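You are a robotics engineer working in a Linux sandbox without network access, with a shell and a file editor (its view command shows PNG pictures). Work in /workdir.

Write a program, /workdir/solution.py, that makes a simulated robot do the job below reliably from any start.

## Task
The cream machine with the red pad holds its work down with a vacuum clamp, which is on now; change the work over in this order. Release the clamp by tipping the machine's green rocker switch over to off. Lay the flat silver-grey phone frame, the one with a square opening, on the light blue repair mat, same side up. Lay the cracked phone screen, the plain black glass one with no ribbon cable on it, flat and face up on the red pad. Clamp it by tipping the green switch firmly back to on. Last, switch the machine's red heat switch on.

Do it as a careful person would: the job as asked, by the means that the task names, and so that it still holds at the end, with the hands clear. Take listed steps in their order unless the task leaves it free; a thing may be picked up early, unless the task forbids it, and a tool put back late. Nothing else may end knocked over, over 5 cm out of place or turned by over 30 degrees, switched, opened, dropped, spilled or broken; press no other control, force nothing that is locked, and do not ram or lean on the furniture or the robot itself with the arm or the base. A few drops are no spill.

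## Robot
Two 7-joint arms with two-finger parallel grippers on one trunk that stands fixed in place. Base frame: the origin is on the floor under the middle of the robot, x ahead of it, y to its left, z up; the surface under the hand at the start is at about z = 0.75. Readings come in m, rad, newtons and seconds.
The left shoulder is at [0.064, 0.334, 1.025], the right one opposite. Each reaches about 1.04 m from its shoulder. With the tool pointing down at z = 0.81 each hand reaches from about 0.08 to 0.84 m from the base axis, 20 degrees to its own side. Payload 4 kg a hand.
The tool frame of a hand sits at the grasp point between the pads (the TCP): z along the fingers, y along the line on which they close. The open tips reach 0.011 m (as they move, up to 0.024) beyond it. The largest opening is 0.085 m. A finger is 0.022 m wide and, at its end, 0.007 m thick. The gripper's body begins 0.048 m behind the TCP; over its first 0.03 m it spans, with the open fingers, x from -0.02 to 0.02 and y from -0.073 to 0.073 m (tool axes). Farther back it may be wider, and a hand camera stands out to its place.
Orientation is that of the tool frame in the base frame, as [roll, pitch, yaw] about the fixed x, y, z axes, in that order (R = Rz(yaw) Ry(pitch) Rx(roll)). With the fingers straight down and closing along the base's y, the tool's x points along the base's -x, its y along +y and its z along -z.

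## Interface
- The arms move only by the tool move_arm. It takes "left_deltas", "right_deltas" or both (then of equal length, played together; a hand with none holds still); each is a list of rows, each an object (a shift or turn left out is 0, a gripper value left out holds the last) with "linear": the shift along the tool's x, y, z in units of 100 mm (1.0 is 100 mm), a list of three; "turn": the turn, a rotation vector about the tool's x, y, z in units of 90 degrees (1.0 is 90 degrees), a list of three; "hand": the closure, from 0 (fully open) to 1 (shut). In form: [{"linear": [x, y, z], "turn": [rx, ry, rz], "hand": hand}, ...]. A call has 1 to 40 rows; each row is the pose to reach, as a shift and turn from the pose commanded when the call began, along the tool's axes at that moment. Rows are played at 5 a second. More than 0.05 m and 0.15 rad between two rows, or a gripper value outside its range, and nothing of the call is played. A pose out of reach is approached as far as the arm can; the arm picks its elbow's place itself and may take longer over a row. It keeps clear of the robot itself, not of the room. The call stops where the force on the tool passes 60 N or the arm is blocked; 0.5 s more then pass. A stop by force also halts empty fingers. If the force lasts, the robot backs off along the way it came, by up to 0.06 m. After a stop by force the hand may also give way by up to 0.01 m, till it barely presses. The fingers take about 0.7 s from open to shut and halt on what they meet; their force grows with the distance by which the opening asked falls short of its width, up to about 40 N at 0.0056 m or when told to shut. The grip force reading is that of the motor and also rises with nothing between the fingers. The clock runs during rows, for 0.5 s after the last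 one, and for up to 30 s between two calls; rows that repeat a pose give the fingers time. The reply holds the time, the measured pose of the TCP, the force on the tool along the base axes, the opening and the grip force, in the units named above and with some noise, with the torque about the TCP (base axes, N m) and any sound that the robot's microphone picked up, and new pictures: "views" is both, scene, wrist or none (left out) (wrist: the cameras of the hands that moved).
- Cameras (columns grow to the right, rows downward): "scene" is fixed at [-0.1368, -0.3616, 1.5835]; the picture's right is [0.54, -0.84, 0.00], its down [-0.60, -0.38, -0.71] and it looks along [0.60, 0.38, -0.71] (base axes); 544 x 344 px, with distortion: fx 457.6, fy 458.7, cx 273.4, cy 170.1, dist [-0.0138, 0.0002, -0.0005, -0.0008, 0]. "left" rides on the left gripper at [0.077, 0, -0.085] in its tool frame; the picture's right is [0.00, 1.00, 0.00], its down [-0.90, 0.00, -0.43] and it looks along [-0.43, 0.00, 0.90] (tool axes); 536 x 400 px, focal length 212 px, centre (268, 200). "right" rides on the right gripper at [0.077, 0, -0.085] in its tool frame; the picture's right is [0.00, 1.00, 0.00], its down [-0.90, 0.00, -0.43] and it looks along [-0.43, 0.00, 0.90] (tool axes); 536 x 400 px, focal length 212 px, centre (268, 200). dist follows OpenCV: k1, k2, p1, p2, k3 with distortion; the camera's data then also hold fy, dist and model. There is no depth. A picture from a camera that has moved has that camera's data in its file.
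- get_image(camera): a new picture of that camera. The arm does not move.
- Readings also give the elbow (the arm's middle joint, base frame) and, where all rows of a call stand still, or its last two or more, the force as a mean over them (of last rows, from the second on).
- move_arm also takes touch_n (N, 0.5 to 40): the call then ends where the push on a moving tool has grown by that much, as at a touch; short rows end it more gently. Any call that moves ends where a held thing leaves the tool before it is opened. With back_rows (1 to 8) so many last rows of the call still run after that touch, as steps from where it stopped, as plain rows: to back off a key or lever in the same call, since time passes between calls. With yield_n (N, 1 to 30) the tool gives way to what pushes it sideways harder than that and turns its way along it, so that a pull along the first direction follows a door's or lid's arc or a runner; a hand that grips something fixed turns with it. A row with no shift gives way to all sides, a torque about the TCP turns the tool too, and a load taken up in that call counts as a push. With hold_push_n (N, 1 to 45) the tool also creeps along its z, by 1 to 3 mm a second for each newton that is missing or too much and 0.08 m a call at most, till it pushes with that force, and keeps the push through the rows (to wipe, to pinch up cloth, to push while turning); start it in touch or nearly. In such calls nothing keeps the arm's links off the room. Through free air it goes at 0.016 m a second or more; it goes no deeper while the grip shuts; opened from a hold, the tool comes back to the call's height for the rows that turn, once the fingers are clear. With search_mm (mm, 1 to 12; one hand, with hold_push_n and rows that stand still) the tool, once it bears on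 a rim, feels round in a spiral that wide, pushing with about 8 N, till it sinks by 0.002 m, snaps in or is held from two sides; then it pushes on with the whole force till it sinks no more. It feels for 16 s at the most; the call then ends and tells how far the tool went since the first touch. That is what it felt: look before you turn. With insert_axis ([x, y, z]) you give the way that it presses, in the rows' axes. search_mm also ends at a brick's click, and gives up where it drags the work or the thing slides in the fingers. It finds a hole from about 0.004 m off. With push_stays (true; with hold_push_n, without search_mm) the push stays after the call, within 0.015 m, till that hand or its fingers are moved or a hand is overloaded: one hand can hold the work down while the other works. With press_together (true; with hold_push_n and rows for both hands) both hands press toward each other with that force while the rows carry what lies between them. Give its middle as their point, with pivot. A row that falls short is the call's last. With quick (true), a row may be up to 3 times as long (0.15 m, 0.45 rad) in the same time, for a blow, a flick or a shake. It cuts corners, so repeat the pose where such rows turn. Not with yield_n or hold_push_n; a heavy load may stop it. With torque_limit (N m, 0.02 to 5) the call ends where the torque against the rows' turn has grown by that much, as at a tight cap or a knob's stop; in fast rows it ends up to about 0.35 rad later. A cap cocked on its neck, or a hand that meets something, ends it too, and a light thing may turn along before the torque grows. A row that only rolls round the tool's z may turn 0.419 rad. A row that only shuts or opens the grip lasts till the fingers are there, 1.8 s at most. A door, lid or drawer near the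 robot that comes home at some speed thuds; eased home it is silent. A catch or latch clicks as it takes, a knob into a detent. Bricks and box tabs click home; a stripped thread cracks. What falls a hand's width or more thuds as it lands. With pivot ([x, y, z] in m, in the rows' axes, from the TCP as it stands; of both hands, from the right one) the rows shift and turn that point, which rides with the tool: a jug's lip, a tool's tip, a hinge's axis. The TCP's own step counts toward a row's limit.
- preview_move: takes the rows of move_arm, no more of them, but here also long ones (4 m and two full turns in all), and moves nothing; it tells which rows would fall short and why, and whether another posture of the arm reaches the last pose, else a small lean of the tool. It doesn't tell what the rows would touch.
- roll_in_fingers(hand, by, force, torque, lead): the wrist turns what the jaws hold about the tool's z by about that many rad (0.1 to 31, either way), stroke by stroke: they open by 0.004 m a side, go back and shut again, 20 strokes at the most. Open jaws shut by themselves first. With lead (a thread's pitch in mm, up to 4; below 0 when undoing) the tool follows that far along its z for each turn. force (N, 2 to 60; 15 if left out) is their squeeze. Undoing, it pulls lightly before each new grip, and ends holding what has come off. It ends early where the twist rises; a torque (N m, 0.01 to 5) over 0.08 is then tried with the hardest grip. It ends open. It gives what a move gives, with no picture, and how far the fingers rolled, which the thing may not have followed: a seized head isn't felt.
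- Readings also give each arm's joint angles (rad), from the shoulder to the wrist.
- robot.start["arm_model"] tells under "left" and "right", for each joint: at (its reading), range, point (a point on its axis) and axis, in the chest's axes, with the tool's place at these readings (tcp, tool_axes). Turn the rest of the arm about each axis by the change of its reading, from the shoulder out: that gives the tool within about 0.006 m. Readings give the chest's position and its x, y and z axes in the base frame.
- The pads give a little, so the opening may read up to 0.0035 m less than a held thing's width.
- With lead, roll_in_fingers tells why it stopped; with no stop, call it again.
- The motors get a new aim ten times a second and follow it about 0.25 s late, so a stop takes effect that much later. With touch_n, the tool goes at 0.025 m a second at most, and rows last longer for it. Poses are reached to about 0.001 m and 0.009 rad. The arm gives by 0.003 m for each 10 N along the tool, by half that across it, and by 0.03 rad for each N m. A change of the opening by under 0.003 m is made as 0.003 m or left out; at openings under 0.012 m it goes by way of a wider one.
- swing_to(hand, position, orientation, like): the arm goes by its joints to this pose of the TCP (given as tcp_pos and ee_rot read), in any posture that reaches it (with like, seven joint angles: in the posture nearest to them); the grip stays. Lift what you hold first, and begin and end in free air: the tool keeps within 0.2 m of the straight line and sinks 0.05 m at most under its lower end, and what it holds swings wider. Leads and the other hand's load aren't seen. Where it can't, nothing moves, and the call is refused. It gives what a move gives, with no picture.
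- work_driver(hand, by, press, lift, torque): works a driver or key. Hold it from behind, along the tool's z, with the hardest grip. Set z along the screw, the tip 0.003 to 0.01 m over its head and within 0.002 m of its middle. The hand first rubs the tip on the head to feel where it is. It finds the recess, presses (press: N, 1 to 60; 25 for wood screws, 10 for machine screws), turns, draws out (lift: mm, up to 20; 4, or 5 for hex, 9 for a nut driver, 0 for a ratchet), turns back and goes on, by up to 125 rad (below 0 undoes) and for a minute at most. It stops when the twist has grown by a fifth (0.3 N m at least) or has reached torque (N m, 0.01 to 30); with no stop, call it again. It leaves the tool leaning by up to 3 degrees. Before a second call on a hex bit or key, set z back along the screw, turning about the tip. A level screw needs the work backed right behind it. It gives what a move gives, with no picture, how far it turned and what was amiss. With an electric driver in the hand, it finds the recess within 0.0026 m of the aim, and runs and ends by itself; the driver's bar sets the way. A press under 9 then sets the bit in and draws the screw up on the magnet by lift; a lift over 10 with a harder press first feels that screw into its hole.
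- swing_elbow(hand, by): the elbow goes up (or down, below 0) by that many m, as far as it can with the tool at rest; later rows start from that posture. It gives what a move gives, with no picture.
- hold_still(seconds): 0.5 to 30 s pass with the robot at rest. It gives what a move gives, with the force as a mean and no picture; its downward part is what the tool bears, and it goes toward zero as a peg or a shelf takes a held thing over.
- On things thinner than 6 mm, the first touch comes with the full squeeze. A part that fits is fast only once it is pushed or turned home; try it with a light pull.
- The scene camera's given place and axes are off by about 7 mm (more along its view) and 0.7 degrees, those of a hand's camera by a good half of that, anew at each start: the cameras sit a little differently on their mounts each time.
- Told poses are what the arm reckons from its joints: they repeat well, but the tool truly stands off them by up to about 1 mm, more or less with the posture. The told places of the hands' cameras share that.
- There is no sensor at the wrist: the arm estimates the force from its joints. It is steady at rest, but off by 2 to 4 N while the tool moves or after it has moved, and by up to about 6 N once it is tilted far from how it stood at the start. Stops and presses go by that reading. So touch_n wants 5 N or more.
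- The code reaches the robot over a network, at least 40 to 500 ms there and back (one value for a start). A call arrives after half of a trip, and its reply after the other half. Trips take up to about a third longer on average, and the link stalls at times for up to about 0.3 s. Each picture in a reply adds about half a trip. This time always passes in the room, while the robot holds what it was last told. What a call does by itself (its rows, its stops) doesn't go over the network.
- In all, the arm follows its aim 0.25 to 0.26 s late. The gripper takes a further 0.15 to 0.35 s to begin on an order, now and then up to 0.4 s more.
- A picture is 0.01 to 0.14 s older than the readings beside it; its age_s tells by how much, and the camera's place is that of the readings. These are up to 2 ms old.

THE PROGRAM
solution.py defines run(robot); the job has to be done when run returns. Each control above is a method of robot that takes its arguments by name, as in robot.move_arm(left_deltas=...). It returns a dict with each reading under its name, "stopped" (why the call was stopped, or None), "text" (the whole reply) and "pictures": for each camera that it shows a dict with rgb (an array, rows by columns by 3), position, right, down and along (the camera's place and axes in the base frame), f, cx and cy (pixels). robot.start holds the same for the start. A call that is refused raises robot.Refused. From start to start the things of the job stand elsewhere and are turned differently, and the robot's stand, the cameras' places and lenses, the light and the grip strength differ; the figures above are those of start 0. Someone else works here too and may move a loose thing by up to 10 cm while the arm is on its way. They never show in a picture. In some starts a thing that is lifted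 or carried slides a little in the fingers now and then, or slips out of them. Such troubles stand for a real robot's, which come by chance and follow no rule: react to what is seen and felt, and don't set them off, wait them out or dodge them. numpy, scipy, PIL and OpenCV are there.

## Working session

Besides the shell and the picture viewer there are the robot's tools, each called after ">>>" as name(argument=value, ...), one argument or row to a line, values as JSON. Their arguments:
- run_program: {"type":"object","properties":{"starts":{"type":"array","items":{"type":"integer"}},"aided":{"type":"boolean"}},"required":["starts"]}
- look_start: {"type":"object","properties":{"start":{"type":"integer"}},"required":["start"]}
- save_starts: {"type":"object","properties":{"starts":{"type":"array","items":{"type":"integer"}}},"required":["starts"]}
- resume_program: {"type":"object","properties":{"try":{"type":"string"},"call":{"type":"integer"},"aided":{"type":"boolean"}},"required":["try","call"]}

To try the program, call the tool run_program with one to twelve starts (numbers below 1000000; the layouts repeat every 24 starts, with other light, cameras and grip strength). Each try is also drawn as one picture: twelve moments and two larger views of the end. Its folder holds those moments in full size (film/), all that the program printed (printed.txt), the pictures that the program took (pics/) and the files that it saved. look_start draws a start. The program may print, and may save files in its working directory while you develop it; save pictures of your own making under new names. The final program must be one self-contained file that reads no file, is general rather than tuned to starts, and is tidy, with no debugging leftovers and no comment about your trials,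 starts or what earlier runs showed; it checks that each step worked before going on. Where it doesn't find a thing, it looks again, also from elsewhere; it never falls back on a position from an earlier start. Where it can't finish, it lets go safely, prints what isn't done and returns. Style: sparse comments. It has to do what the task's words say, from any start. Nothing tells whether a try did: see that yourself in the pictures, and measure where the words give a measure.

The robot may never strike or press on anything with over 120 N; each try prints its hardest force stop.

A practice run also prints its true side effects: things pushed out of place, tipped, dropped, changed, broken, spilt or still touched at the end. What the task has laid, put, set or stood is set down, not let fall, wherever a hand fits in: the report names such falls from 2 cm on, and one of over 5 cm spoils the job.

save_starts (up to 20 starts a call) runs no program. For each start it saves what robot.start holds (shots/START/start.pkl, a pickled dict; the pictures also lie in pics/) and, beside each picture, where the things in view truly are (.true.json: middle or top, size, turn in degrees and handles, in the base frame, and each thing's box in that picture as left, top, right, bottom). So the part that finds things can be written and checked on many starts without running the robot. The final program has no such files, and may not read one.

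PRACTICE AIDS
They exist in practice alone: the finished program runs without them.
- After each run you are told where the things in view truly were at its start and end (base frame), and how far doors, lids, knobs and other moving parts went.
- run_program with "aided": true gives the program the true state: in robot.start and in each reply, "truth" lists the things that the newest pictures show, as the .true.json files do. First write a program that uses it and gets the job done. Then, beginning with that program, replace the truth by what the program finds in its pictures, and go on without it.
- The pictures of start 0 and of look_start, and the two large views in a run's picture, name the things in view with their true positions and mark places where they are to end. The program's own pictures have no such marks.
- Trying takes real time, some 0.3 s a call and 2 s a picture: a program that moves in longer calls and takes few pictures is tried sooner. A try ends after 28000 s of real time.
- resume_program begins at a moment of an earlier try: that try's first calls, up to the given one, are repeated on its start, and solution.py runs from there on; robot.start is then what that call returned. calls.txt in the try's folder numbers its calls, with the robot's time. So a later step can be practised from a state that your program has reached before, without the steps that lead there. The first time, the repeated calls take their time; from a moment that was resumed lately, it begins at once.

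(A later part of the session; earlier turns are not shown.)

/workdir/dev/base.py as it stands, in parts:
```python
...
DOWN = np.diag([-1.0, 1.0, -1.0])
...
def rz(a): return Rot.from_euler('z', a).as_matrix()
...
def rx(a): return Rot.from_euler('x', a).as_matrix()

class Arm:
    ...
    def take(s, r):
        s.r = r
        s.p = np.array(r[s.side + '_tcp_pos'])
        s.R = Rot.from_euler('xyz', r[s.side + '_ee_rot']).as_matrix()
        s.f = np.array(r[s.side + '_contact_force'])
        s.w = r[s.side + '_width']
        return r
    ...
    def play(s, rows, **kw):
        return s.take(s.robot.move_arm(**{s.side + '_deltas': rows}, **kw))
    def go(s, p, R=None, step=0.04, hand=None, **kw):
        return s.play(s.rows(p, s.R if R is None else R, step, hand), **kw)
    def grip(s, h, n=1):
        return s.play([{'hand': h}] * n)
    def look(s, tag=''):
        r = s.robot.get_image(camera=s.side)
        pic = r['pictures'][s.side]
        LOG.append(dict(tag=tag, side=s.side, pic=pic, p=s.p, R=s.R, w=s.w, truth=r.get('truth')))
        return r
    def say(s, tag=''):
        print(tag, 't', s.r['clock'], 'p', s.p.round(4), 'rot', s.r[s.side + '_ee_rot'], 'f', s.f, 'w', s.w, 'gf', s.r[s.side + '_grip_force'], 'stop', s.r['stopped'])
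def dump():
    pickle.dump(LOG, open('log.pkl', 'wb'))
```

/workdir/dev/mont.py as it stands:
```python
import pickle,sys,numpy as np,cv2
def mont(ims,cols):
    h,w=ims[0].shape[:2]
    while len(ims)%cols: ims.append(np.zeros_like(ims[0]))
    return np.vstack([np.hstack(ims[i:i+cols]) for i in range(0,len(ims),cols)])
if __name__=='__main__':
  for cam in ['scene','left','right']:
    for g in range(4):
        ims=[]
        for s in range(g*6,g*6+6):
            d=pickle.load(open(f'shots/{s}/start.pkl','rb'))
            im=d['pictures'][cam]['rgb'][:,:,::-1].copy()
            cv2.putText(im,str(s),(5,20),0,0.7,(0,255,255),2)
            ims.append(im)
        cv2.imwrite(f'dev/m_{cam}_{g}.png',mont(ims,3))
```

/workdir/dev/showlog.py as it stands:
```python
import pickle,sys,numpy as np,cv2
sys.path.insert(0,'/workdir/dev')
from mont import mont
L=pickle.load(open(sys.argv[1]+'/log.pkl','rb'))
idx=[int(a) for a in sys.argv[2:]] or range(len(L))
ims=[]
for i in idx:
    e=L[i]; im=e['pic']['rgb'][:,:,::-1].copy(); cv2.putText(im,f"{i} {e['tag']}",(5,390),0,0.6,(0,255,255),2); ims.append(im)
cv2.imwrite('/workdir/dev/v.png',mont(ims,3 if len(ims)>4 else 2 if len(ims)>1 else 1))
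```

>>> run_program(
  starts=[0],
  aided=true,
)

```text
start 0: the program ran to its end; ended at 64 s after 28 calls; force stops 0; side effects: mat is still touched; picture: runs/005_start0/film.png
truly, at the start (base frame, m): vacuum switch middle [0.35, -0.205, 0.811], turned to 9.0 degrees (shut -9.0, open 9.0); phone midframe middle [0.435, -0.235, 0.832], turned -83.0 degrees; silicone repair mat middle [0.447, 0.151, 0.753], turned -90.0 degrees; cracked phone screen middle [0.347, 0.213, 0.754], turned -93.0 degrees; separator pad top [0.45, -0.255, 0.83], turned -90.0 degrees; heat switch middle [0.35, -0.175, 0.811], turned to -9.0 degrees (shut -9.0, open 9.0); temperature dial middle [0.349, -0.325, 0.818], turned to 0.0 degrees (shut 0.0, open 270.0); heated screen separator middle [0.412, -0.255, 0.79], turned -90.0 degrees; tweezer leaf middle [0.389, 0.021, 0.757], turned to -0.0 degrees (shut 0.0, open 3.0); black tweezers middle [0.387, 0.018, 0.754], turned -132.0 degrees; cross precision screwdriver middle [0.437, 0.01, 0.759], turned 26.0 degrees; cleaning brush middle [0.458, 0.076, 0.761], turned 45.0 degrees; small glue tube middle [0.377, -0.008, 0.757], turned -142.0 degrees; flux syringe middle [0.43, -0.017, 0.759], turned 26.0 degrees; steel probe middle [0.448, 0.026, 0.755], turned 18.0 degrees; nylon pry stick middle [0.452, 0.04, 0.754], turned 26.0 degrees
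truly, at the end (base frame, m): vacuum switch middle [0.35, -0.205, 0.811], turned to 9.0 degrees (shut -9.0, open 9.0); phone midframe middle [0.435, -0.235, 0.832], turned -83.0 degrees; silicone repair mat middle [0.447, 0.151, 0.753], turned -90.0 degrees; cracked phone screen middle [0.347, 0.213, 0.754], turned -93.0 degrees; separator pad top [0.45, -0.255, 0.83], turned -90.0 degrees; heat switch middle [0.35, -0.175, 0.811], turned to -9.0 degrees (shut -9.0, open 9.0); black tweezers middle [0.387, 0.018, 0.754], turned -132.0 degrees; tweezer leaf middle [0.389, 0.021, 0.757], turned to -0.0 degrees (shut 0.0, open 3.0); cleaning brush middle [0.458, 0.076, 0.761], turned 45.0 degrees; small glue tube middle [0.377, -0.008, 0.757], turned -142.0 degrees; nylon pry stick middle [0.452, 0.04, 0.754], turned 27.0 degrees; cross precision screwdriver middle [0.437, 0.01, 0.759], turned 26.0 degrees; steel probe middle [0.448, 0.026, 0.755], turned 18.0 degrees; flux brush middle [0.452, 0.006, 0.756], turned 26.0 degrees; flux syringe middle [0.43, -0.017, 0.759], turned 26.0 degrees; phone circuit board middle [0.526, 0.076, 0.754], turned -92.0 degrees
truly, parts that move: vacuum switch turns from -9 (shut) to 9 (open) degrees: 9 at the start, 9 to 9 on the way, 9 at the end; heat switch turns from -9 (shut) to 9 (open) degrees: -9 at the start, -9 to -9 on the way, -9 at the end; temperature dial turns from 0 (shut) to 270 (open) degrees: 0 at the start, 0 to 0 on the way, 0 at the end; tweezer leaf turns from 0 (shut) to 3 (open) degrees: -0 at the start, -0 to -0 on the way, -0 at the end
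h 0.00 t 4.9 p [0.3599 0.0946 0.7853] rot [3.141, -0.002, -1.572] f [-0.4 -0.5  0.9] w 0.0851 gf 0.0 stop None
      [0.3596 0.095  0.7637] 0.0851 [ 0.7 -0.5  0.9] tip 0.0107 [3.142, 0.004, -1.572]
h 0.04 t 12.8 p [0.3595 0.0945 0.7851] rot [3.142, 0.004, -1.571] f [ 0.2 -0.6  0.2] w 0.0825 gf 0.0 stop None
      [0.3609 0.0948 0.7656] 0.0805 [ 0.  -0.5  3.6] tip 0.0126 [3.141, 0.0, -1.573]
h 0.08 t 21.1 p [0.3596 0.0959 0.7838] rot [3.141, 0.0, -1.573] f [ 0.2 -1.5 -0.5] w 0.0785 gf 0.1 stop None
      [0.3601 0.0951 0.7665] 0.0785 [ 0.7 -1.4  0.9] tip 0.0135 [3.142, 0.0, -1.567]
h 0.12 t 28.0 p [0.3598 0.0956 0.7853] rot [3.142, 0.0, -1.567] f [ 0.5 -1.7  0.4] w 0.0752 gf 0.0 stop None
      [0.36   0.0944 0.7674] 0.0752 [ 0.7 -0.3  1.1] tip 0.0144 [3.142, 0.0, -1.576]
h 0.16 t 35.1 p [0.36   0.0955 0.7848] rot [-3.142, 0.0, -1.567] f [ 1.2 -0.5  0.4] w 0.0713 gf 0.0 stop None
      [0.3601 0.0953 0.7687] 0.0713 [ 0.4 -0.3  2.2] tip 0.0157 [-3.142, 0.0, -1.567]
h 0.20 t 41.6 p [0.3601 0.095  0.7853] rot [-3.142, 0.0, -1.576] f [0.6 0.4 0.6] w 0.0683 gf 0.0 stop None
      [0.3599 0.095  0.7697] 0.0683 [-0.2 -0.5  1.4] tip 0.0167 [-3.142, 0.0, -1.576]
h 0.30 t 48.2 p [0.3596 0.0948 0.7845] rot [-3.141, 0.0, -1.567] f [0.2 0.5 0.4] w 0.0591 gf 0.0 stop None
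      [0.3601 0.0949 0.772 ] 0.0591 [0.7 0.4 1.8] tip 0.019 [-3.141, 0.0, -1.567]
h 0.50 t 54.5 p [0.3599 0.095  0.7854] rot [-3.141, -0.002, -1.577] f [-0.8  0.6 -0.1] w 0.0422 gf 0.1 stop None
      [0.36   0.0952 0.7751] 0.0422 [ 0.5 -0.5  1. ] tip 0.0221 [-3.141, 0.0, -1.568]
h 1.00 t 60.5 p [0.3598 0.0953 0.7848] rot [-3.141, -0.002, -1.574] f [ 0.4 -0.6  0.1] w 0.0 gf 32.0 stop None
      [0.3594 0.0945 0.777 ] 0.0 [ 0.5 -0.9  0.9] tip 0.024 [-3.14, -0.002, -1.574]
```

```bash
cd /workdir; cat dev/base.py > solution.py; cat >> solution.py <<'E'
def things(r):
    t = r['truth']
    return {x['name']: x for x in (t if isinstance(t, list) else t['things'])}
def short(A, tag):
    print('  ', tag, A.r['clock'], A.p, 'w', A.w, 'gf', A.r[A.side + '_grip_force'], 'f', A.f, (A.r['stopped'] or '')[28:60])
def trial(A, name, yaw0, w, up):
    t = things(A.look())[name]
    c = np.array(t['centre']); a = np.radians(t['yaw'])
    a = (a - yaw0 + np.pi / 2) % np.pi - np.pi / 2 + yaw0
    R = rz(a) @ DOWN
    z = t['foot_top_z'][0]
    print(name, w, up, c)
    A.go([c[0], c[1], z + 0.07], R, hand=0)
    A.go([c[0], c[1], z + 0.02], R)
    A.go([c[0], c[1], z + 0.0], R, step=0.001, touch_n=6); short(A, 'touch')
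    z0 = A.p[2]
    A.go([c[0], c[1], z0 + up], R); short(A, 'up')
    A.grip(1 - w / 0.085); short(A, 'grip')
    A.go(A.p + [0, 0, 0.015], R, step=0.005); short(A, 'lift')
    A.take(A.robot.hold_still(seconds=8)); short(A, 'held')
    t = things(A.look('lift'))[name]; print('  ', t['centre'], t['tilt'], t['foot_top_z'])
    A.go([c[0], c[1], z + 0.005], R, step=0.001, touch_n=6); short(A, 'down')
    A.grip(0); A.go([c[0], c[1], z + 0.07], R)
def run(robot):
    L, R = Arm(robot, 'left'), Arm(robot, 'right')
    p = np.array([0.3335, -0.205, 0.86])
    R.go(p, DOWN, hand=1); R.go(p - [0, 0, 0.03], DOWN, step=0.002, touch_n=10); R.go(p + [0.05, 0, 0.08], hand=0)
    for w, up in [(0.073, 0.003), (0.072, 0.003), (0.071, 0.003), (0.072, 0.001), (0.070, 0.003)]:
        trial(L, 'cracked phone screen', np.pi / 2, w, up)
        trial(R, 'phone midframe', -np.pi / 2, w, up)
    dump()
E
```

```text
(no output)
```

>>> run_program(
  starts=[0],
  aided=true,
)

```text
start 0: the program ran to its end; ended at 247 s after 123 calls; force stops 0; side effects: none; picture: runs/006_start0/film.png
truly, at the start (base frame, m): vacuum switch middle [0.35, -0.205, 0.811], turned to 9.0 degrees (shut -9.0, open 9.0); phone midframe middle [0.435, -0.235, 0.832], turned -83.0 degrees; silicone repair mat middle [0.447, 0.151, 0.753], turned -90.0 degrees; cracked phone screen middle [0.347, 0.213, 0.754], turned -93.0 degrees; separator pad top [0.45, -0.255, 0.83], turned -90.0 degrees; heat switch middle [0.35, -0.175, 0.811], turned to -9.0 degrees (shut -9.0, open 9.0); temperature dial middle [0.349, -0.325, 0.818], turned to 0.0 degrees (shut 0.0, open 270.0); heated screen separator middle [0.412, -0.255, 0.79], turned -90.0 degrees; tweezer leaf middle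 [0.389, 0.021, 0.757], turned to -0.0 degrees (shut 0.0, open 3.0); black tweezers middle [0.387, 0.018, 0.754], turned -132.0 degrees; cross precision screwdriver middle [0.437, 0.01, 0.759], turned 26.0 degrees; cleaning brush middle [0.458, 0.076, 0.761], turned 45.0 degrees; small glue tube middle [0.377, -0.008, 0.757], turned -142.0 degrees; flux syringe middle [0.43, -0.017, 0.759], turned 26.0 degrees; steel probe middle [0.448, 0.026, 0.755], turned 18.0 degrees; nylon pry stick middle [0.452, 0.04, 0.754], turned 26.0 degrees
truly, at the end (base frame, m): vacuum switch middle [0.35, -0.205, 0.811], turned to -9.0 degrees (shut -9.0, open 9.0); phone midframe middle [0.432, -0.236, 0.832], turned -83.0 degrees; silicone repair mat middle [0.447, 0.151, 0.753], turned -90.0 degrees; cracked phone screen middle [0.349, 0.212, 0.754], turned -94.0 degrees; separator pad top [0.45, -0.255, 0.83], turned -90.0 degrees; heat switch middle [0.35, -0.175, 0.811], turned to -9.0 degrees (shut -9.0, open 9.0); heated screen separator middle [0.412, -0.255, 0.79], turned -90.0 degrees; label scrap middle [0.418, 0.303, 0.753], turned -90.0 degrees; glass chip middle [0.472, 0.217, 0.753], turned -90.0 degrees; sim card middle [0.456, 0.152, 0.753], turned -90.0 degrees; steel opening pick middle [0.474, 0.238, 0.753], turned -90.0 degrees; sim eject pin middle [0.461, 0.151, 0.753], turned -90.0 degrees; polyimide tape strip middle [0.482, 0.246, 0.754], turned -90.0 degrees; camera lens cover middle [0.49, 0.259, 0.755], turned -90.0 degrees; plastic opening pick middle [0.497, 0.272, 0.754], turned -5.0 degrees; cleaning brush middle [0.458, 0.076, 0.761], turned 45.0 degrees
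truly, parts that move: vacuum switch turns from -9 (shut) to 9 (open) degrees: 9 at the start, -9 to 9 on the way, -9 at the end; heat switch turns from -9 (shut) to 9 (open) degrees: -9 at the start, -9 to -9 on the way, -9 at the end; temperature dial turns from 0 (shut) to 270 (open) degrees: 0 at the start, 0 to 0 on the way, 0 at the end; tweezer leaf turns from 0 (shut) to 3 (open) degrees: -0 at the start, -0 to -0 on the way, -0 at the end
e on the tool change
cracked phone screen 0.072 0.001 [0.347 0.213 0.754]
   touch 158.4 [0.3465 0.2126 0.7635] w 0.0851 gf 0.4 f [ 0.  -0.9  0.3] ): the force on the tool changed
   up 159.2 [0.3477 0.2135 0.7648] w 0.0851 gf 0.1 f [ 0.1 -0.9 -0.5] 
   grip 160.6 [0.3476 0.2132 0.7686] w 0.0716 gf 4.8 f [-1.3  0.6 10.1] 
   lift 161.8 [0.3475 0.2131 0.7792] w 0.0703 gf 0.1 f [-0.2  0.  -0.4] : the held thing left the tool; 
   held 170.4 [0.3475 0.2131 0.7792] w 0.0736 gf 0.1 f [ 0.1  0.1 -0.8] 
   [0.347, 0.213, 0.754] 0 [0.753, 0.755]
   down 174.0 [0.3471 0.2132 0.7694] w 0.0713 gf 1.9 f [-1.7 -0.1  5.1] ): the force on the tool changed
phone midframe 0.072 0.001 [ 0.43  -0.236  0.832]
   touch 182.4 [ 0.4301 -0.2362  0.8411] w 0.0855 gf 0.1 f [-0.2  0.4  1.1] d): the force on the tool change
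   up 183.2 [ 0.4293 -0.2365  0.8414] w 0.0851 gf 0.3 f [0.2 0.3 1.1] 
   grip 184.8 [ 0.432  -0.236   0.8453] w 0.0739 gf 11.6 f [ 4.2 -0.6  6.7] 
   lift 186.2 [ 0.4294 -0.2363  0.8565] w 0.0739 gf 11.1 f [ 0.2 -0.1 -1.6] 
   held 194.8 [ 0.4293 -0.2361  0.8563] w 0.0739 gf 11.8 f [ 0.2  0.  -1.6] 
   [0.429, -0.236, 0.844] 1 [0.842, 0.846]
   down 198.4 [ 0.4294 -0.2364  0.8457] w 0.0739 gf 10.7 f [-0.2  0.3 -0.7] d): the force on the tool change
cracked phone screen 0.07 0.003 [0.347 0.213 0.754]
   touch 205.6 [0.3469 0.213  0.7639] w 0.0851 gf 0.3 f [ 0.2 -0.6  2.7] ): the force on the tool changed
   up 206.4 [0.3472 0.2128 0.7664] w 0.0851 gf 0.1 f [ 0.2 -0.4  1.6] 
   grip 207.6 [0.3489 0.2128 0.7696] w 0.0709 gf 2.3 f [ 0.4 -0.8  7.7] 
   lift 208.9 [0.3475 0.2126 0.7819] w 0.0703 gf 0.0 f [ 0.3 -1.6 -0.2] 
   held 217.5 [0.3475 0.2126 0.7817] w 0.0703 gf 0.0 f [ 0.4 -1.5 -0.3] 
   [0.349, 0.212, 0.754] 0 [0.753, 0.755]
   down 221.5 [0.348  0.2132 0.7702] w 0.0703 gf 0.0 f [-0.4 -1.   2. ] ): the force on the tool changed
phone midframe 0.07 0.003 [ 0.429 -0.236  0.832]
   touch 228.7 [ 0.4291 -0.2365  0.8407] w 0.0851 gf 0.1 f [ 0.  -0.1  0.6] d): the force on the tool change
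   up 229.5 [ 0.4291 -0.2355  0.8438] w 0.0851 gf 0.1 f [ 1.2  0.6 -0.4] 
   grip 230.7 [ 0.4299 -0.2355  0.8456] w 0.0739 gf 19.4 f [ 2.  -1.7  4.3] 
   lift 231.9 [ 0.4289 -0.236   0.8572] w 0.0683 gf 0.0 f [ 0.2  0.2 -0.9] ): the held thing left the tool;
   held 240.5 [ 0.4289 -0.2362  0.8571] w 0.0716 gf 0.0 f [ 0.2  0.2 -0.9] 
   [0.432, -0.236, 0.832] 0 [0.83, 0.833]
   down 244.2 [ 0.4299 -0.2361  0.8488] w 0.0693 gf 0.1 f [-1.  -0.6  2.7] d): the force on the tool change
```

```bash
cd /workdir; head -48 runs/006_start0/printed.txt
```

```text
cracked phone screen 0.073 0.003 [0.347 0.213 0.754]
   touch 14.7 [0.3473 0.2124 0.7636] w 0.0851 gf 0.0 f [ 0.5 -0.7  2. ] ): the force on the tool changed
   up 15.5 [0.3466 0.2135 0.7669] w 0.0851 gf 0.0 f [ 0.4 -1.1  0.2] 
   grip 16.6 [0.3467 0.2133 0.7682] w 0.0736 gf 0.6 f [ 0.  -0.8  3.9] 
   lift 18.0 [0.347  0.2133 0.7821] w 0.0733 gf 0.1 f [-0.2 -0.8 -0.2] 
   held 26.6 [0.3467 0.2134 0.7817] w 0.0733 gf 0.0 f [-0.3 -0.8 -0.3] 
   [0.347, 0.213, 0.754] 0 [0.753, 0.755]
   down 30.8 [0.3472 0.2129 0.7682] w 0.0733 gf 0.0 f [ 1.2 -0.7  1.2] ): the force on the tool changed
phone midframe 0.073 0.003 [ 0.435 -0.235  0.832]
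   touch 40.4 [ 0.4356 -0.2352  0.841 ] w 0.0848 gf 0.0 f [ 0.5 -1.5  1.4] d): the force on the tool change
   up 41.2 [ 0.4346 -0.2346  0.8432] w 0.0848 gf 0.1 f [ 2.  -1.5 -0.5] 
   grip 42.4 [ 0.4362 -0.2341  0.8457] w 0.0736 gf 3.1 f [ 2.8 -1.6  4.2] 
   lift 43.8 [ 0.4345 -0.2351  0.8589] w 0.0729 gf 0.1 f [ 0.4 -1.3 -0.6] 
   held 52.3 [ 0.4345 -0.2347  0.8588] w 0.0729 gf 0.0 f [ 0.1 -1.1 -1.1] 
   [0.434, -0.236, 0.832] 0 [0.83, 0.833]
   down 56.1 [ 0.4346 -0.2352  0.8475] w 0.0733 gf 0.2 f [ 0.9 -1.   1.8] d): the force on the tool change
cracked phone screen 0.072 0.003 [0.347 0.213 0.754]
   touch 63.8 [0.348  0.2131 0.7635] w 0.0851 gf 0.2 f [-0.6 -1.3  1.8] ): the force on the tool changed
   up 64.6 [0.3467 0.2127 0.767 ] w 0.0851 gf 0.1 f [-0.3 -0.5  0.7] 
   grip 65.8 [0.3468 0.2127 0.7684] w 0.0729 gf 0.9 f [-0.6 -0.6  5.3] 
   lift 67.1 [0.3466 0.2127 0.7818] w 0.0723 gf 0.0 f [-0.6 -1.3 -0.1] 
   held 75.7 [0.3465 0.2129 0.7815] w 0.0723 gf 0.0 f [-0.6 -1.3  0. ] 
   [0.347, 0.213, 0.754] 0 [0.753, 0.755]
   down 79.8 [0.3469 0.2129 0.7685] w 0.0723 gf 0.4 f [-1.2 -0.1  1.1] ): the force on the tool changed
phone midframe 0.072 0.003 [ 0.434 -0.236  0.832]
   touch 87.4 [ 0.4347 -0.2362  0.8405] w 0.0851 gf 0.7 f [-0.6  1.7  0.9] d): the force on the tool change
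   up 88.2 [ 0.4334 -0.2358  0.8428] w 0.0851 gf 0.1 f [-0.6  1.  -1.2] 
   grip 89.6 [ 0.4349 -0.235   0.8458] w 0.0736 gf 5.6 f [0.8 0.7 5.7] 
   lift 90.8 [ 0.4329 -0.2356  0.8573] w 0.0719 gf 0.1 f [ 0.2  0.6 -1. ] ): the held thing left the tool;
   held 99.4 [ 0.4329 -0.2356  0.8573] w 0.0719 gf 0.1 f [ 0.   0.6 -1.2] 
   [0.432, -0.236, 0.832] 0 [0.83, 0.833]
   down 102.8 [ 0.4337 -0.236   0.8478] w 0.0719 gf 0.4 f [-1.   0.5  0.4] d): the force on the tool change
cracked phone screen 0.071 0.003 [0.347 0.213 0.754]
   touch 110.3 [0.3471 0.2132 0.7638] w 0.0851 gf 0.1 f [-0.4 -1.1  1.6] ): the force on the tool changed
   up 111.1 [0.3475 0.2123 0.7668] w 0.0851 gf 0.1 f [-0.6 -0.5  0.7] 
   grip 112.5 [0.3471 0.2127 0.7701] w 0.07 gf 4.1 f [-1.5  0.4  9.6] 
   lift 114.4 [0.3468 0.2126 0.7816] w 0.0719 gf 0.1 f [ 0.2 -0.9  0.5] 
   held 123.0 [0.3468 0.2127 0.7815] w 0.0719 gf 0.0 f [ 0.2 -1.   0.5] 
   [0.347, 0.213, 0.754] 0 [0.753, 0.755]
   down 127.2 [0.3472 0.2124 0.77  ] w 0.0709 gf 0.6 f [-0.2 -0.3  5.9] ): the force on the tool changed
phone midframe 0.071 0.003 [ 0.432 -0.236  0.832]
   touch 135.7 [ 0.4328 -0.2362  0.8407] w 0.0851 gf 0.3 f [-0.6  0.5  1.6] d): the force on the tool change
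   up 136.4 [ 0.4322 -0.2356  0.844 ] w 0.0851 gf 0.0 f [ 0.5 -0.8 -0.4] 
   grip 137.8 [ 0.433  -0.2358  0.847 ] w 0.0719 gf 6.2 f [0.7 0.5 7.2] 
   lift 138.9 [ 0.4309 -0.236   0.8563] w 0.0703 gf 0.0 f [-1.1  0.  -1.9] ): the held thing left the tool;
   held 147.5 [ 0.4311 -0.2362  0.856 ] w 0.0703 gf 0.0 f [-1.  -0.1 -1.9] 
   [0.43, -0.236, 0.832] 0 [0.83, 0.833]
   down 150.6 [ 0.4312 -0.2361  0.8487] w 0.0703 gf 0.4 f [-0.5  0.   1.1] d): the force on the tool change
```

```bash
cd /workdir; cat dev/base.py > solution.py; cat >> solution.py <<'E'
def things(r):
    t = r['truth']
    return {x['name']: x for x in (t if isinstance(t, list) else t['things'])}
def tip(w): return np.interp(w, [0, .0422, .0591, .0683, .0713, .0752, .0785, .0851], [.024, .0221, .019, .0167, .0157, .0144, .0134, .0107])
def short(A, tag):
    t = things(A.r).get('cracked phone screen', {})
    print('  ', tag, A.r['clock'], A.p, 'w', A.w, 'tipz %.4f' % (A.p[2] - tip(A.w)), 'gf', A.r[A.side + '_grip_force'], 'f', A.f, (A.r['stopped'] or '')[30:48], t.get('centre'), t.get('foot_top_z'))
def run(robot):
    L, R = Arm(robot, 'left'), Arm(robot, 'right')
    A = L
    name = 'cracked phone screen'
    t = things(A.look())[name]
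    c = np.array(t['centre']); a = np.radians(t['yaw']) + np.pi
    Rr = rz(a) @ DOWN
    A.go([c[0], c[1], 0.80], Rr, hand=0.3)
    A.go([c[0], c[1], 0.765], Rr, step=0.001, touch_n=6); short(A, 'on top')
    A.go([c[0], c[1], 0.80], Rr, hand=0)
    R.go([0.35, -0.05, 0.9], rz(np.pi/2) @ DOWN)
    R.go([0.375, 0.04, 0.80], rx(0.6) @ rz(np.pi/2) @ DOWN); R.say()
    A.look()
    A.go([c[0], c[1], 0.775], Rr)
    A.go([c[0], c[1], 0.755], Rr, step=0.001, touch_n=6); short(A, 'touch')
    for w in [0.079, 0.0755, 0.072, 0.0685, 0.065]:
        A.go([c[0], c[1], 0.753 + tip(max(w, 0.072))], Rr); short(A, 'up')
        A.grip(1 - w / 0.085); short(A, 'grip %.4f' % w)
        R.look(); A.look()
    A.go(A.p + [0, 0, 0.015], Rr, step=0.003); short(A, 'lift')
    R.look(); A.look()
    dump()
E
```

```text
(no output)
```

>>> run_program(
  starts=[0],
  aided=true,
)

```text
start 0: the program ran to its end; ended at 34 s after 32 calls; force stops 0; side effects: none; picture: runs/007_start0/film.png
truly, at the start (base frame, m): vacuum switch middle [0.35, -0.205, 0.811], turned to 9.0 degrees (shut -9.0, open 9.0); phone midframe middle [0.435, -0.235, 0.832], turned -83.0 degrees; silicone repair mat middle [0.447, 0.151, 0.753], turned -90.0 degrees; cracked phone screen middle [0.347, 0.213, 0.754], turned -93.0 degrees; separator pad top [0.45, -0.255, 0.83], turned -90.0 degrees; heat switch middle [0.35, -0.175, 0.811], turned to -9.0 degrees (shut -9.0, open 9.0); temperature dial middle [0.349, -0.325, 0.818], turned to 0.0 degrees (shut 0.0, open 270.0); heated screen separator middle [0.412, -0.255, 0.79], turned -90.0 degrees; tweezer leaf middle [0.389, 0.021, 0.757], turned to -0.0 degrees (shut 0.0, open 3.0); black tweezers middle [0.387, 0.018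, 0.754], turned -132.0 degrees; cross precision screwdriver middle [0.437, 0.01, 0.759], turned 26.0 degrees; cleaning brush middle [0.458, 0.076, 0.761], turned 45.0 degrees; small glue tube middle [0.377, -0.008, 0.757], turned -142.0 degrees; flux syringe middle [0.43, -0.017, 0.759], turned 26.0 degrees; steel probe middle [0.448, 0.026, 0.755], turned 18.0 degrees; nylon pry stick middle [0.452, 0.04, 0.754], turned 26.0 degrees
truly, at the end (base frame, m): vacuum switch middle [0.35, -0.205, 0.811], turned to 9.0 degrees (shut -9.0, open 9.0); phone midframe middle [0.435, -0.235, 0.832], turned -83.0 degrees; silicone repair mat middle [0.447, 0.151, 0.753], turned -90.0 degrees; cracked phone screen middle [0.347, 0.213, 0.754], turned -93.0 degrees; separator pad top [0.45, -0.255, 0.83], turned -90.0 degrees; heat switch middle [0.35, -0.175, 0.811], turned to -9.0 degrees (shut -9.0, open 9.0); tweezer leaf middle [0.389, 0.021, 0.757], turned to -0.0 degrees (shut 0.0, open 3.0); black tweezers middle [0.387, 0.018, 0.754], turned -132.0 degrees; small glue tube middle [0.377, -0.008, 0.757], turned -142.0 degrees; cross precision screwdriver middle [0.437, 0.01, 0.759], turned 26.0 degrees; steel probe middle [0.448, 0.026, 0.755], turned 18.0 degrees; flux syringe middle [0.43, -0.017, 0.759], turned 26.0 degrees; nylon pry stick middle [0.452, 0.04, 0.754], turned 26.0 degrees; flux brush middle [0.452, 0.006, 0.756], turned 26.0 degrees; cleaning brush middle [0.458, 0.076, 0.761], turned 45.0 degrees; label scrap middle [0.418, 0.304, 0.753], turned -90.0 degrees
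truly, parts that move: vacuum switch turns from -9 (shut) to 9 (open) degrees: 9 at the start, 9 to 9 on the way, 9 at the end; heat switch turns from -9 (shut) to 9 (open) degrees: -9 at the start, -9 to -9 on the way, -9 at the end; temperature dial turns from 0 (shut) to 270 (open) degrees: 0 at the start, 0 to 0 on the way, 0 at the end; tweezer leaf turns from 0 (shut) to 3 (open) degrees: -0 at the start, -0 to -0 on the way, -0 at the end
   on top 10.1 [0.3483 0.212  0.7737] w 0.0591 tipz 0.7547 gf 0.3 f [0.1 0.1 1.6]  the force on the  [0.347, 0.213, 0.754] [0.753, 0.755]
 t 16.4 p [0.376  0.0405 0.8009] rot [3.14, 0.605, -1.572] f [ 0.2  1.1 -1.4] w 0.0851 gf 0.0 stop None
   touch 20.5 [0.3466 0.213  0.7638] w 0.0851 tipz 0.7531 gf 0.0 f [ 0.6 -0.2  1.5]  the force on the  [0.347, 0.213, 0.754] [0.753, 0.755]
   up 21.3 [0.3476 0.2127 0.7659] w 0.0851 tipz 0.7552 gf 0.0 f [-0.2 -0.4  0.7]  [0.347, 0.213, 0.754] [0.753, 0.755]
   grip 0.0790 22.5 [0.3471 0.2129 0.7663] w 0.0792 tipz 0.7532 gf 0.1 f [-0.2 -0.5  1.5]  [0.347, 0.213, 0.754] [0.753, 0.755]
   up 23.6 [0.347  0.2129 0.7671] w 0.0792 tipz 0.7540 gf 0.1 f [ 0.  -0.7  0.8]  [0.347, 0.213, 0.754] [0.753, 0.755]
   grip 0.0755 24.9 [0.3469 0.2129 0.7674] w 0.0756 tipz 0.7531 gf 0.9 f [ 0.4 -0.3  2.5]  [0.347, 0.213, 0.754] [0.753, 0.755]
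   up 25.9 [0.3476 0.2136 0.7676] w 0.0756 tipz 0.7533 gf 0.2 f [-0.1 -0.8  1.2]  [0.347, 0.213, 0.754] [0.753, 0.755]
   grip 0.0720 27.2 [0.3481 0.2131 0.7687] w 0.0723 tipz 0.7533 gf 0.5 f [ 0.3 -0.2  2.8]  [0.348, 0.213, 0.754] [0.753, 0.755]
   up 28.3 [0.3475 0.213  0.7684] w 0.0729 tipz 0.7532 gf 0.0 f [ 2.1 -1.2  3.5]  [0.347, 0.213, 0.754] [0.753, 0.755]
   grip 0.0685 30.0 [0.3466 0.2125 0.771 ] w 0.0683 tipz 0.7543 gf 2.6 f [ 1.5  0.5 10.1]  [0.347, 0.213, 0.754] [0.753, 0.755]
   up 31.1 [0.3468 0.2125 0.7707] w 0.0683 tipz 0.7540 gf 4.7 f [ 0.6 -1.6 13.5]  [0.347, 0.213, 0.754] [0.753, 0.755]
   grip 0.0650 32.3 [0.3473 0.2123 0.772 ] w 0.0644 tipz 0.7543 gf 7.5 f [ 0.4  0.1 18. ]  [0.347, 0.213, 0.754] [0.753, 0.755]
   lift 34.1 [0.3476 0.2129 0.7775] w 0.0657 tipz 0.7601 gf 0.0 f [ 1.3 -0.7  1.6] the held thing lef [0.347, 0.213, 0.754] [0.753, 0.755]
```

```bash
cd /workdir; python3 dev/showlog.py runs/007_start0 2 4 6 3 5 7
```

```text
(no output)
```

View /workdir/dev/v.png

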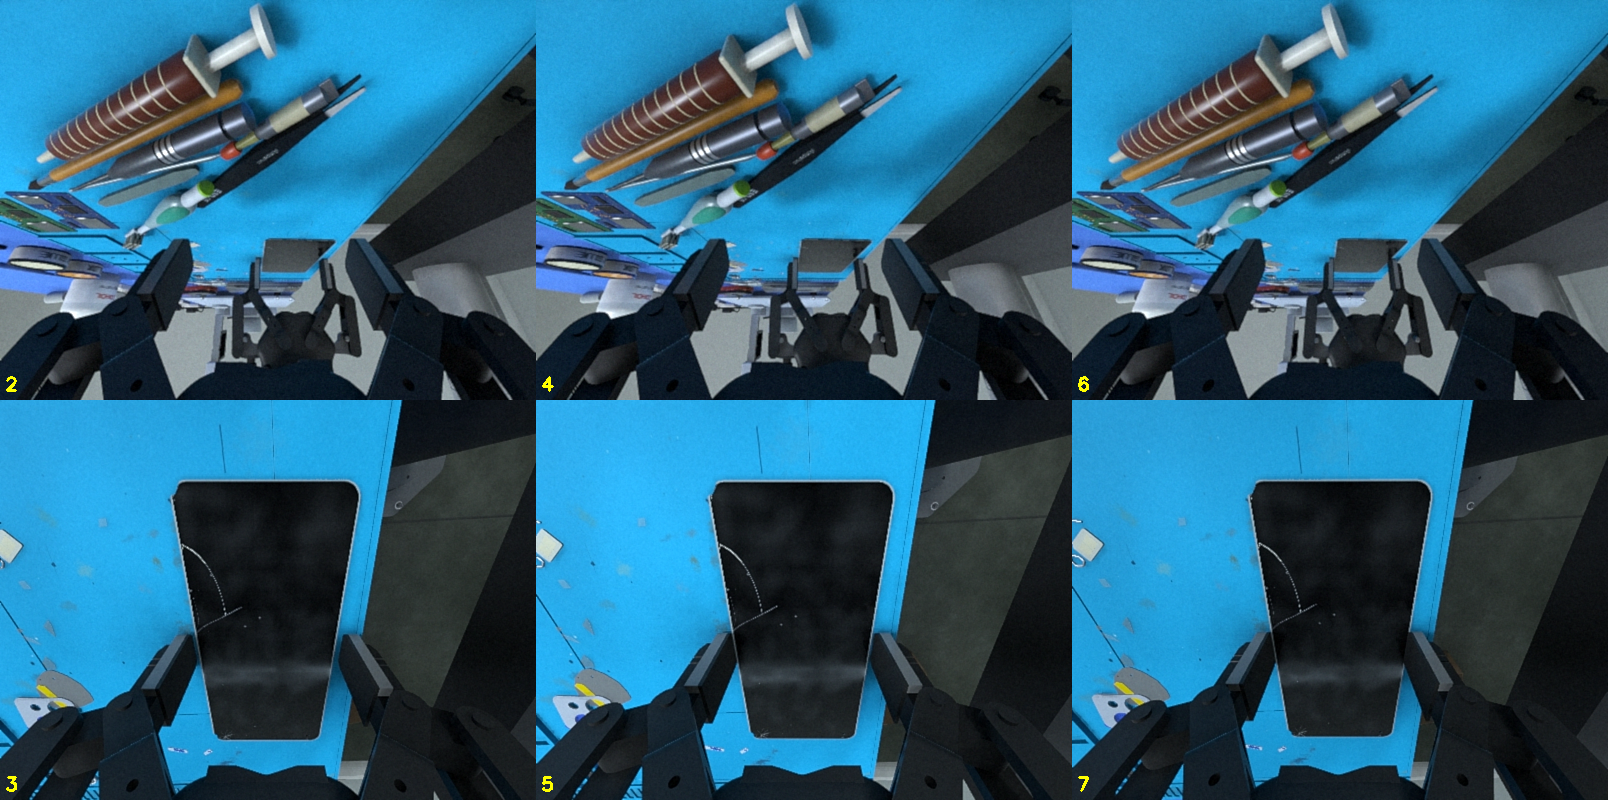

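```bash
cd /workdir; cat dev/base.py > solution.py; cat >> solution.py <<'E'
def things(r):
    t = r['truth']
    return {x['name']: x for x in (t if isinstance(t, list) else t['things'])}
def tip(w): return np.interp(w, [0, .0422, .0591, .0683, .0713, .0752, .0785, .0851], [.024, .0221, .019, .0167, .0157, .0144, .0134, .0107])
def run(robot):
    L, R = Arm(robot, 'left'), Arm(robot, 'right')
    A = R
    Rr = rz(-np.pi/2) @ DOWN
    A.go([0.36, -0.28, 0.88], Rr)
    print('outer edge of the far finger / near plate edge, then inner edge of the near finger beyond far edge')
    for x in np.arange(0.340, 0.3485, 0.001):
        A.go([x, -0.27, 0.845], Rr)
        A.go([x, -0.27, 0.832], Rr, step=0.001, touch_n=5)
        q = A.p + A.R @ [0, A.w/2, tip(A.w)]
        print(q.round(4), A.f, A.w, bool(A.r['stopped']))
    A.go([0.36, -0.27, 0.9], Rr)
    A = L
    t = things(A.look())['cracked phone screen']
    c = np.array(t['centre']); a = np.radians(t['yaw']) + np.pi
    Rr = rz(a) @ DOWN
    A.go([c[0], c[1], 0.80], Rr)
    for sg in (1, -1):
      for d in np.arange(0.0105, 0.004, -0.0007):
        p = c + Rr[:, 1] * d * sg
        A.go([p[0], p[1], 0.769], Rr)
        A.go([p[0], p[1], 0.76], Rr, step=0.001, touch_n=5)
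        q = A.p + A.R @ [0, -sg * A.w/2, tip(A.w)]
        print('%.4f %.4f' % ((q - c) @ Rr[:, 1], q[2]), A.f, A.w, things(A.r)['cracked phone screen']['centre'])
    A.go([c[0], c[1], 0.80], Rr)
E
python3 - <<'E'
import pickle,cv2,numpy as np
L=pickle.load(open('/workdir/runs/007_start0/log.pkl','rb'))
ims=[cv2.resize((255*(L[i]['pic']['rgb'][205:305,140:400,::-1]/255.)**0.55).astype(np.uint8),None,fx=4,fy=4,interpolation=cv2.INTER_CUBIC) for i in (7,9)]
cv2.imwrite('/workdir/dev/v.png',np.vstack(ims))
E
```

```text
(no output)
```

>>> run_program(
  starts=[0],
  aided=true,
)

```text
start 0: the program ran to its end; ended at 101 s after 63 calls; force stops 0; side effects: none; picture: runs/008_start0/film.png
truly, at the start (base frame, m): vacuum switch middle [0.35, -0.205, 0.811], turned to 9.0 degrees (shut -9.0, open 9.0); phone midframe middle [0.435, -0.235, 0.832], turned -83.0 degrees; silicone repair mat middle [0.447, 0.151, 0.753], turned -90.0 degrees; cracked phone screen middle [0.347, 0.213, 0.754], turned -93.0 degrees; separator pad top [0.45, -0.255, 0.83], turned -90.0 degrees; heat switch middle [0.35, -0.175, 0.811], turned to -9.0 degrees (shut -9.0, open 9.0); temperature dial middle [0.349, -0.325, 0.818], turned to 0.0 degrees (shut 0.0, open 270.0); heated screen separator middle [0.412, -0.255, 0.79], turned -90.0 degrees; tweezer leaf middle [0.389, 0.021, 0.757], turned to -0.0 degrees (shut 0.0, open 3.0); black tweezers middle [0.387, 0.018, 0.754], turned -132.0 degrees; cross precision screwdriver middle [0.437, 0.01, 0.759], turned 26.0 degrees; cleaning brush middle [0.458, 0.076, 0.761], turned 45.0 degrees; small glue tube middle [0.377, -0.008, 0.757], turned -142.0 degrees; flux syringe middle [0.43, -0.017, 0.759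], turned 26.0 degrees; steel probe middle [0.448, 0.026, 0.755], turned 18.0 degrees; nylon pry stick middle [0.452, 0.04, 0.754], turned 26.0 degrees
truly, at the end (base frame, m): vacuum switch middle [0.35, -0.205, 0.811], turned to 9.0 degrees (shut -9.0, open 9.0); phone midframe middle [0.456, -0.257, 0.832], turned -81.0 degrees; silicone repair mat middle [0.447, 0.151, 0.753], turned -90.0 degrees; cracked phone screen middle [0.347, 0.212, 0.754], turned -93.0 degrees; separator pad top [0.45, -0.255, 0.83], turned -90.0 degrees; heat switch middle [0.35, -0.175, 0.811], turned to -9.0 degrees (shut -9.0, open 9.0); temperature dial middle [0.349, -0.325, 0.818], turned to 0.0 degrees (shut 0.0, open 270.0); heated screen separator middle [0.412, -0.255, 0.79], turned -90.0 degrees; steel opening pick middle [0.474, 0.239, 0.753], turned -90.0 degrees; camera lens cover middle [0.49, 0.259, 0.755], turned -90.0 degrees; plastic opening pick middle [0.497, 0.272, 0.754], turned -5.0 degrees; cleaning brush middle [0.458, 0.076, 0.761], turned 45.0 degrees; sensor flex board middle [0.465, 0.355, 0.755], turned -90.0 degrees; black tweezers middle [0.387, 0.018, 0.754], turned -132.0 degrees; tweezer leaf middle [0.389, 0.021, 0.757], turned to -0.0 degrees (shut 0.0, open 3.0); nylon pry stick middle [0.452, 0.04, 0.754], turned 26.0 degrees
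truly, parts that move: vacuum switch turns from -9 (shut) to 9 (open) degrees: 9 at the start, 9 to 9 on the way, 9 at the end; heat switch turns from -9 (shut) to 9 (open) degrees: -9 at the start, -9 to -9 on the way, -9 at the end; temperature dial turns from 0 (shut) to 270 (open) degrees: 0 at the start, 0 to 0 on the way, 0 at the end; tweezer leaf turns from 0 (shut) to 3 (open) degrees: -0 at the start, -0 to -0 on the way, -0 at the end; curing box lid turns from 0 (shut) to 105 (open) degrees: -0 at the start, -0 to -0 on the way, -0 at the end
outer edge of the far finger / near plate edge, then inner edge of the near finger beyond far edge
[ 0.3831 -0.2702  0.8231] [-0.9  0.7  1.5] 0.0851 True
[ 0.383  -0.2706  0.8231] [-0.7 -0.8 -0.2] 0.0851 True
[ 0.3839 -0.2696  0.8233] [-0.5  0.9  0.7] 0.0851 True
[ 0.3859 -0.27    0.8276] [-0.1  0.6  0.5] 0.0851 True
[ 0.3871 -0.2698  0.8286] [-1.4  0.4  1.1] 0.0851 True
[ 0.3878 -0.2699  0.8292] [-0.1  0.6 -0.5] 0.0851 True
[ 0.3884 -0.2697  0.8291] [0.7 0.5 0.6] 0.0851 True
[ 0.3898 -0.2696  0.8293] [0.  0.9 1.4] 0.0851 True
[ 0.3906 -0.2698  0.8287] [-0.9 -0.7  2.8] 0.0855 True
-0.0329 0.7547 [-0.9 -1.4  2. ] 0.0851 [0.348, 0.213, 0.754]
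-0.0328 0.7545 [-1.  -1.3  2.5] 0.0855 [0.348, 0.213, 0.754]
-0.0336 0.7546 [-0.6 -0.5  1.5] 0.0851 [0.348, 0.213, 0.754]
-0.0353 0.7546 [-0.7 -0.7  1.7] 0.0855 [0.348, 0.213, 0.754]
-0.0350 0.7544 [-1.1 -1.5  3. ] 0.0855 [0.348, 0.213, 0.754]
-0.0358 0.7544 [-0.7 -2.   2.1] 0.0851 [0.348, 0.213, 0.754]
-0.0360 0.7544 [-1.3 -1.5  1.7] 0.0851 [0.348, 0.213, 0.754]
-0.0368 0.7531 [-0.9 -0.7  1.3] 0.0851 [0.348, 0.213, 0.754]
-0.0381 0.7530 [-0.2 -0.4  1.2] 0.0851 [0.348, 0.213, 0.754]
-0.0377 0.7531 [0.9 0.4 0.7] 0.0851 [0.348, 0.213, 0.754]
0.0321 0.7547 [ 0.7 -0.1  1.6] 0.0851 [0.348, 0.213, 0.754]
0.0323 0.7547 [ 0.9 -0.6  2.3] 0.0851 [0.347, 0.213, 0.754]
0.0331 0.7546 [ 1.1 -0.2  1.9] 0.0851 [0.348, 0.213, 0.754]
0.0340 0.7546 [ 0.8 -0.7  2.7] 0.0851 [0.347, 0.213, 0.754]
0.0354 0.7541 [ 0.4 -0.4  0.9] 0.0851 [0.347, 0.212, 0.754]
0.0346 0.7542 [-0.3 -0.9  1.2] 0.0851 [0.347, 0.212, 0.754]
0.0354 0.7532 [-0.2 -0.5  0.8] 0.0851 [0.347, 0.212, 0.754]
0.0369 0.7530 [ 0.1 -0.4  1.8] 0.0851 [0.347, 0.212, 0.754]
0.0378 0.7531 [-0.8 -0.6  1.9] 0.0851 [0.347, 0.212, 0.754]
0.0379 0.7532 [-0.3  0.2  1.6] 0.0851 [0.347, 0.212, 0.754]
```

View /workdir/dev/v.png

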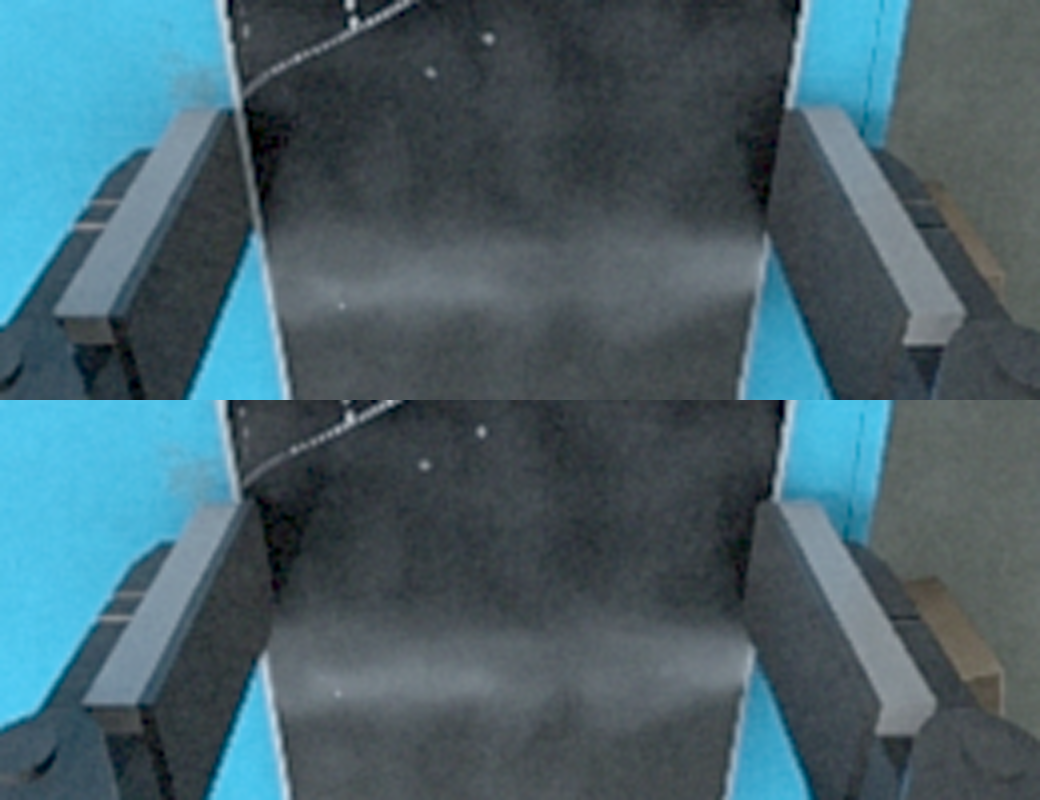

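```bash
cd /workdir; cat >> dev/base.py <<'E'
def things(r):
    t = r['truth']
    return {x['name']: x for x in (t if isinstance(t, list) else t['things'])}
def tip(w): return np.interp(w, [0, .0422, .0591, .0683, .0713, .0752, .0785, .0851], [.024, .0221, .019, .0167, .0157, .0144, .0134, .0107])
OUT = open('out.txt', 'w')
def out(*a): print(*a, file=OUT, flush=True)
E
cat dev/base.py > solution.py; cat >> solution.py <<'E'
def st(A, z): return 'w%.1f h%+.1f g%.1f f%.1f%s' % (A.w * 1e3, (A.p[2] - tip(A.w) - z) * 1e3, A.r[A.side + '_grip_force'], A.f[2], ' LEFT' if 'left the tool' in (A.r['stopped'] or '') else '')
def trial(A, name, yaw0, w0, pre, w, dz):
    t = things(A.r)[name]
    c = np.array(t['centre']); a = np.radians(t['yaw'])
    a = (a - yaw0 + np.pi / 2) % np.pi - np.pi / 2 + yaw0
    R = rz(a) @ DOWN
    z = t['foot_top_z'][0]
    A.go([c[0], c[1], z + 0.022], R, hand=0)
    A.go([c[0], c[1], z + tip(pre)], R); A.grip(1 - pre / 0.085)
    A.go([c[0], c[1], z + tip(w0) + dz], R); s0 = st(A, z)
    A.grip(1 - w / 0.085); s1 = st(A, z)
    A.play([{'linear': [0, 0, -0.02 * k]} for k in range(1, 9)]); s2 = st(A, z)
    t = things(A.r)[name]
    out(name[:7], pre, w, dz, '|', s0, '|', s1, '|', s2, '|', t['centre'], t['tilt'], 'OK' if t['centre'][2] > z + 0.006 else '')
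    A.go([c[0], c[1], z + tip(w0) + 0.001], R, step=0.004)
    A.grip(0)
def run(robot):
    L, R = Arm(robot, 'left'), Arm(robot, 'right')
    c = things(robot.start)['cracked phone screen']['centre']
    L.go([c[0], c[1], 0.82], rz(np.pi / 2) @ DOWN); L.look(); L.grip(0)
    for dz in (0.0003, -0.001, -0.004):
        for w in (0.0712, 0.0706, 0.070, 0.069, 0.068):
            trial(L, 'cracked phone screen', np.pi / 2, 0.072, w + 0.0045, w, dz)
E
```

```text
(no output)
```

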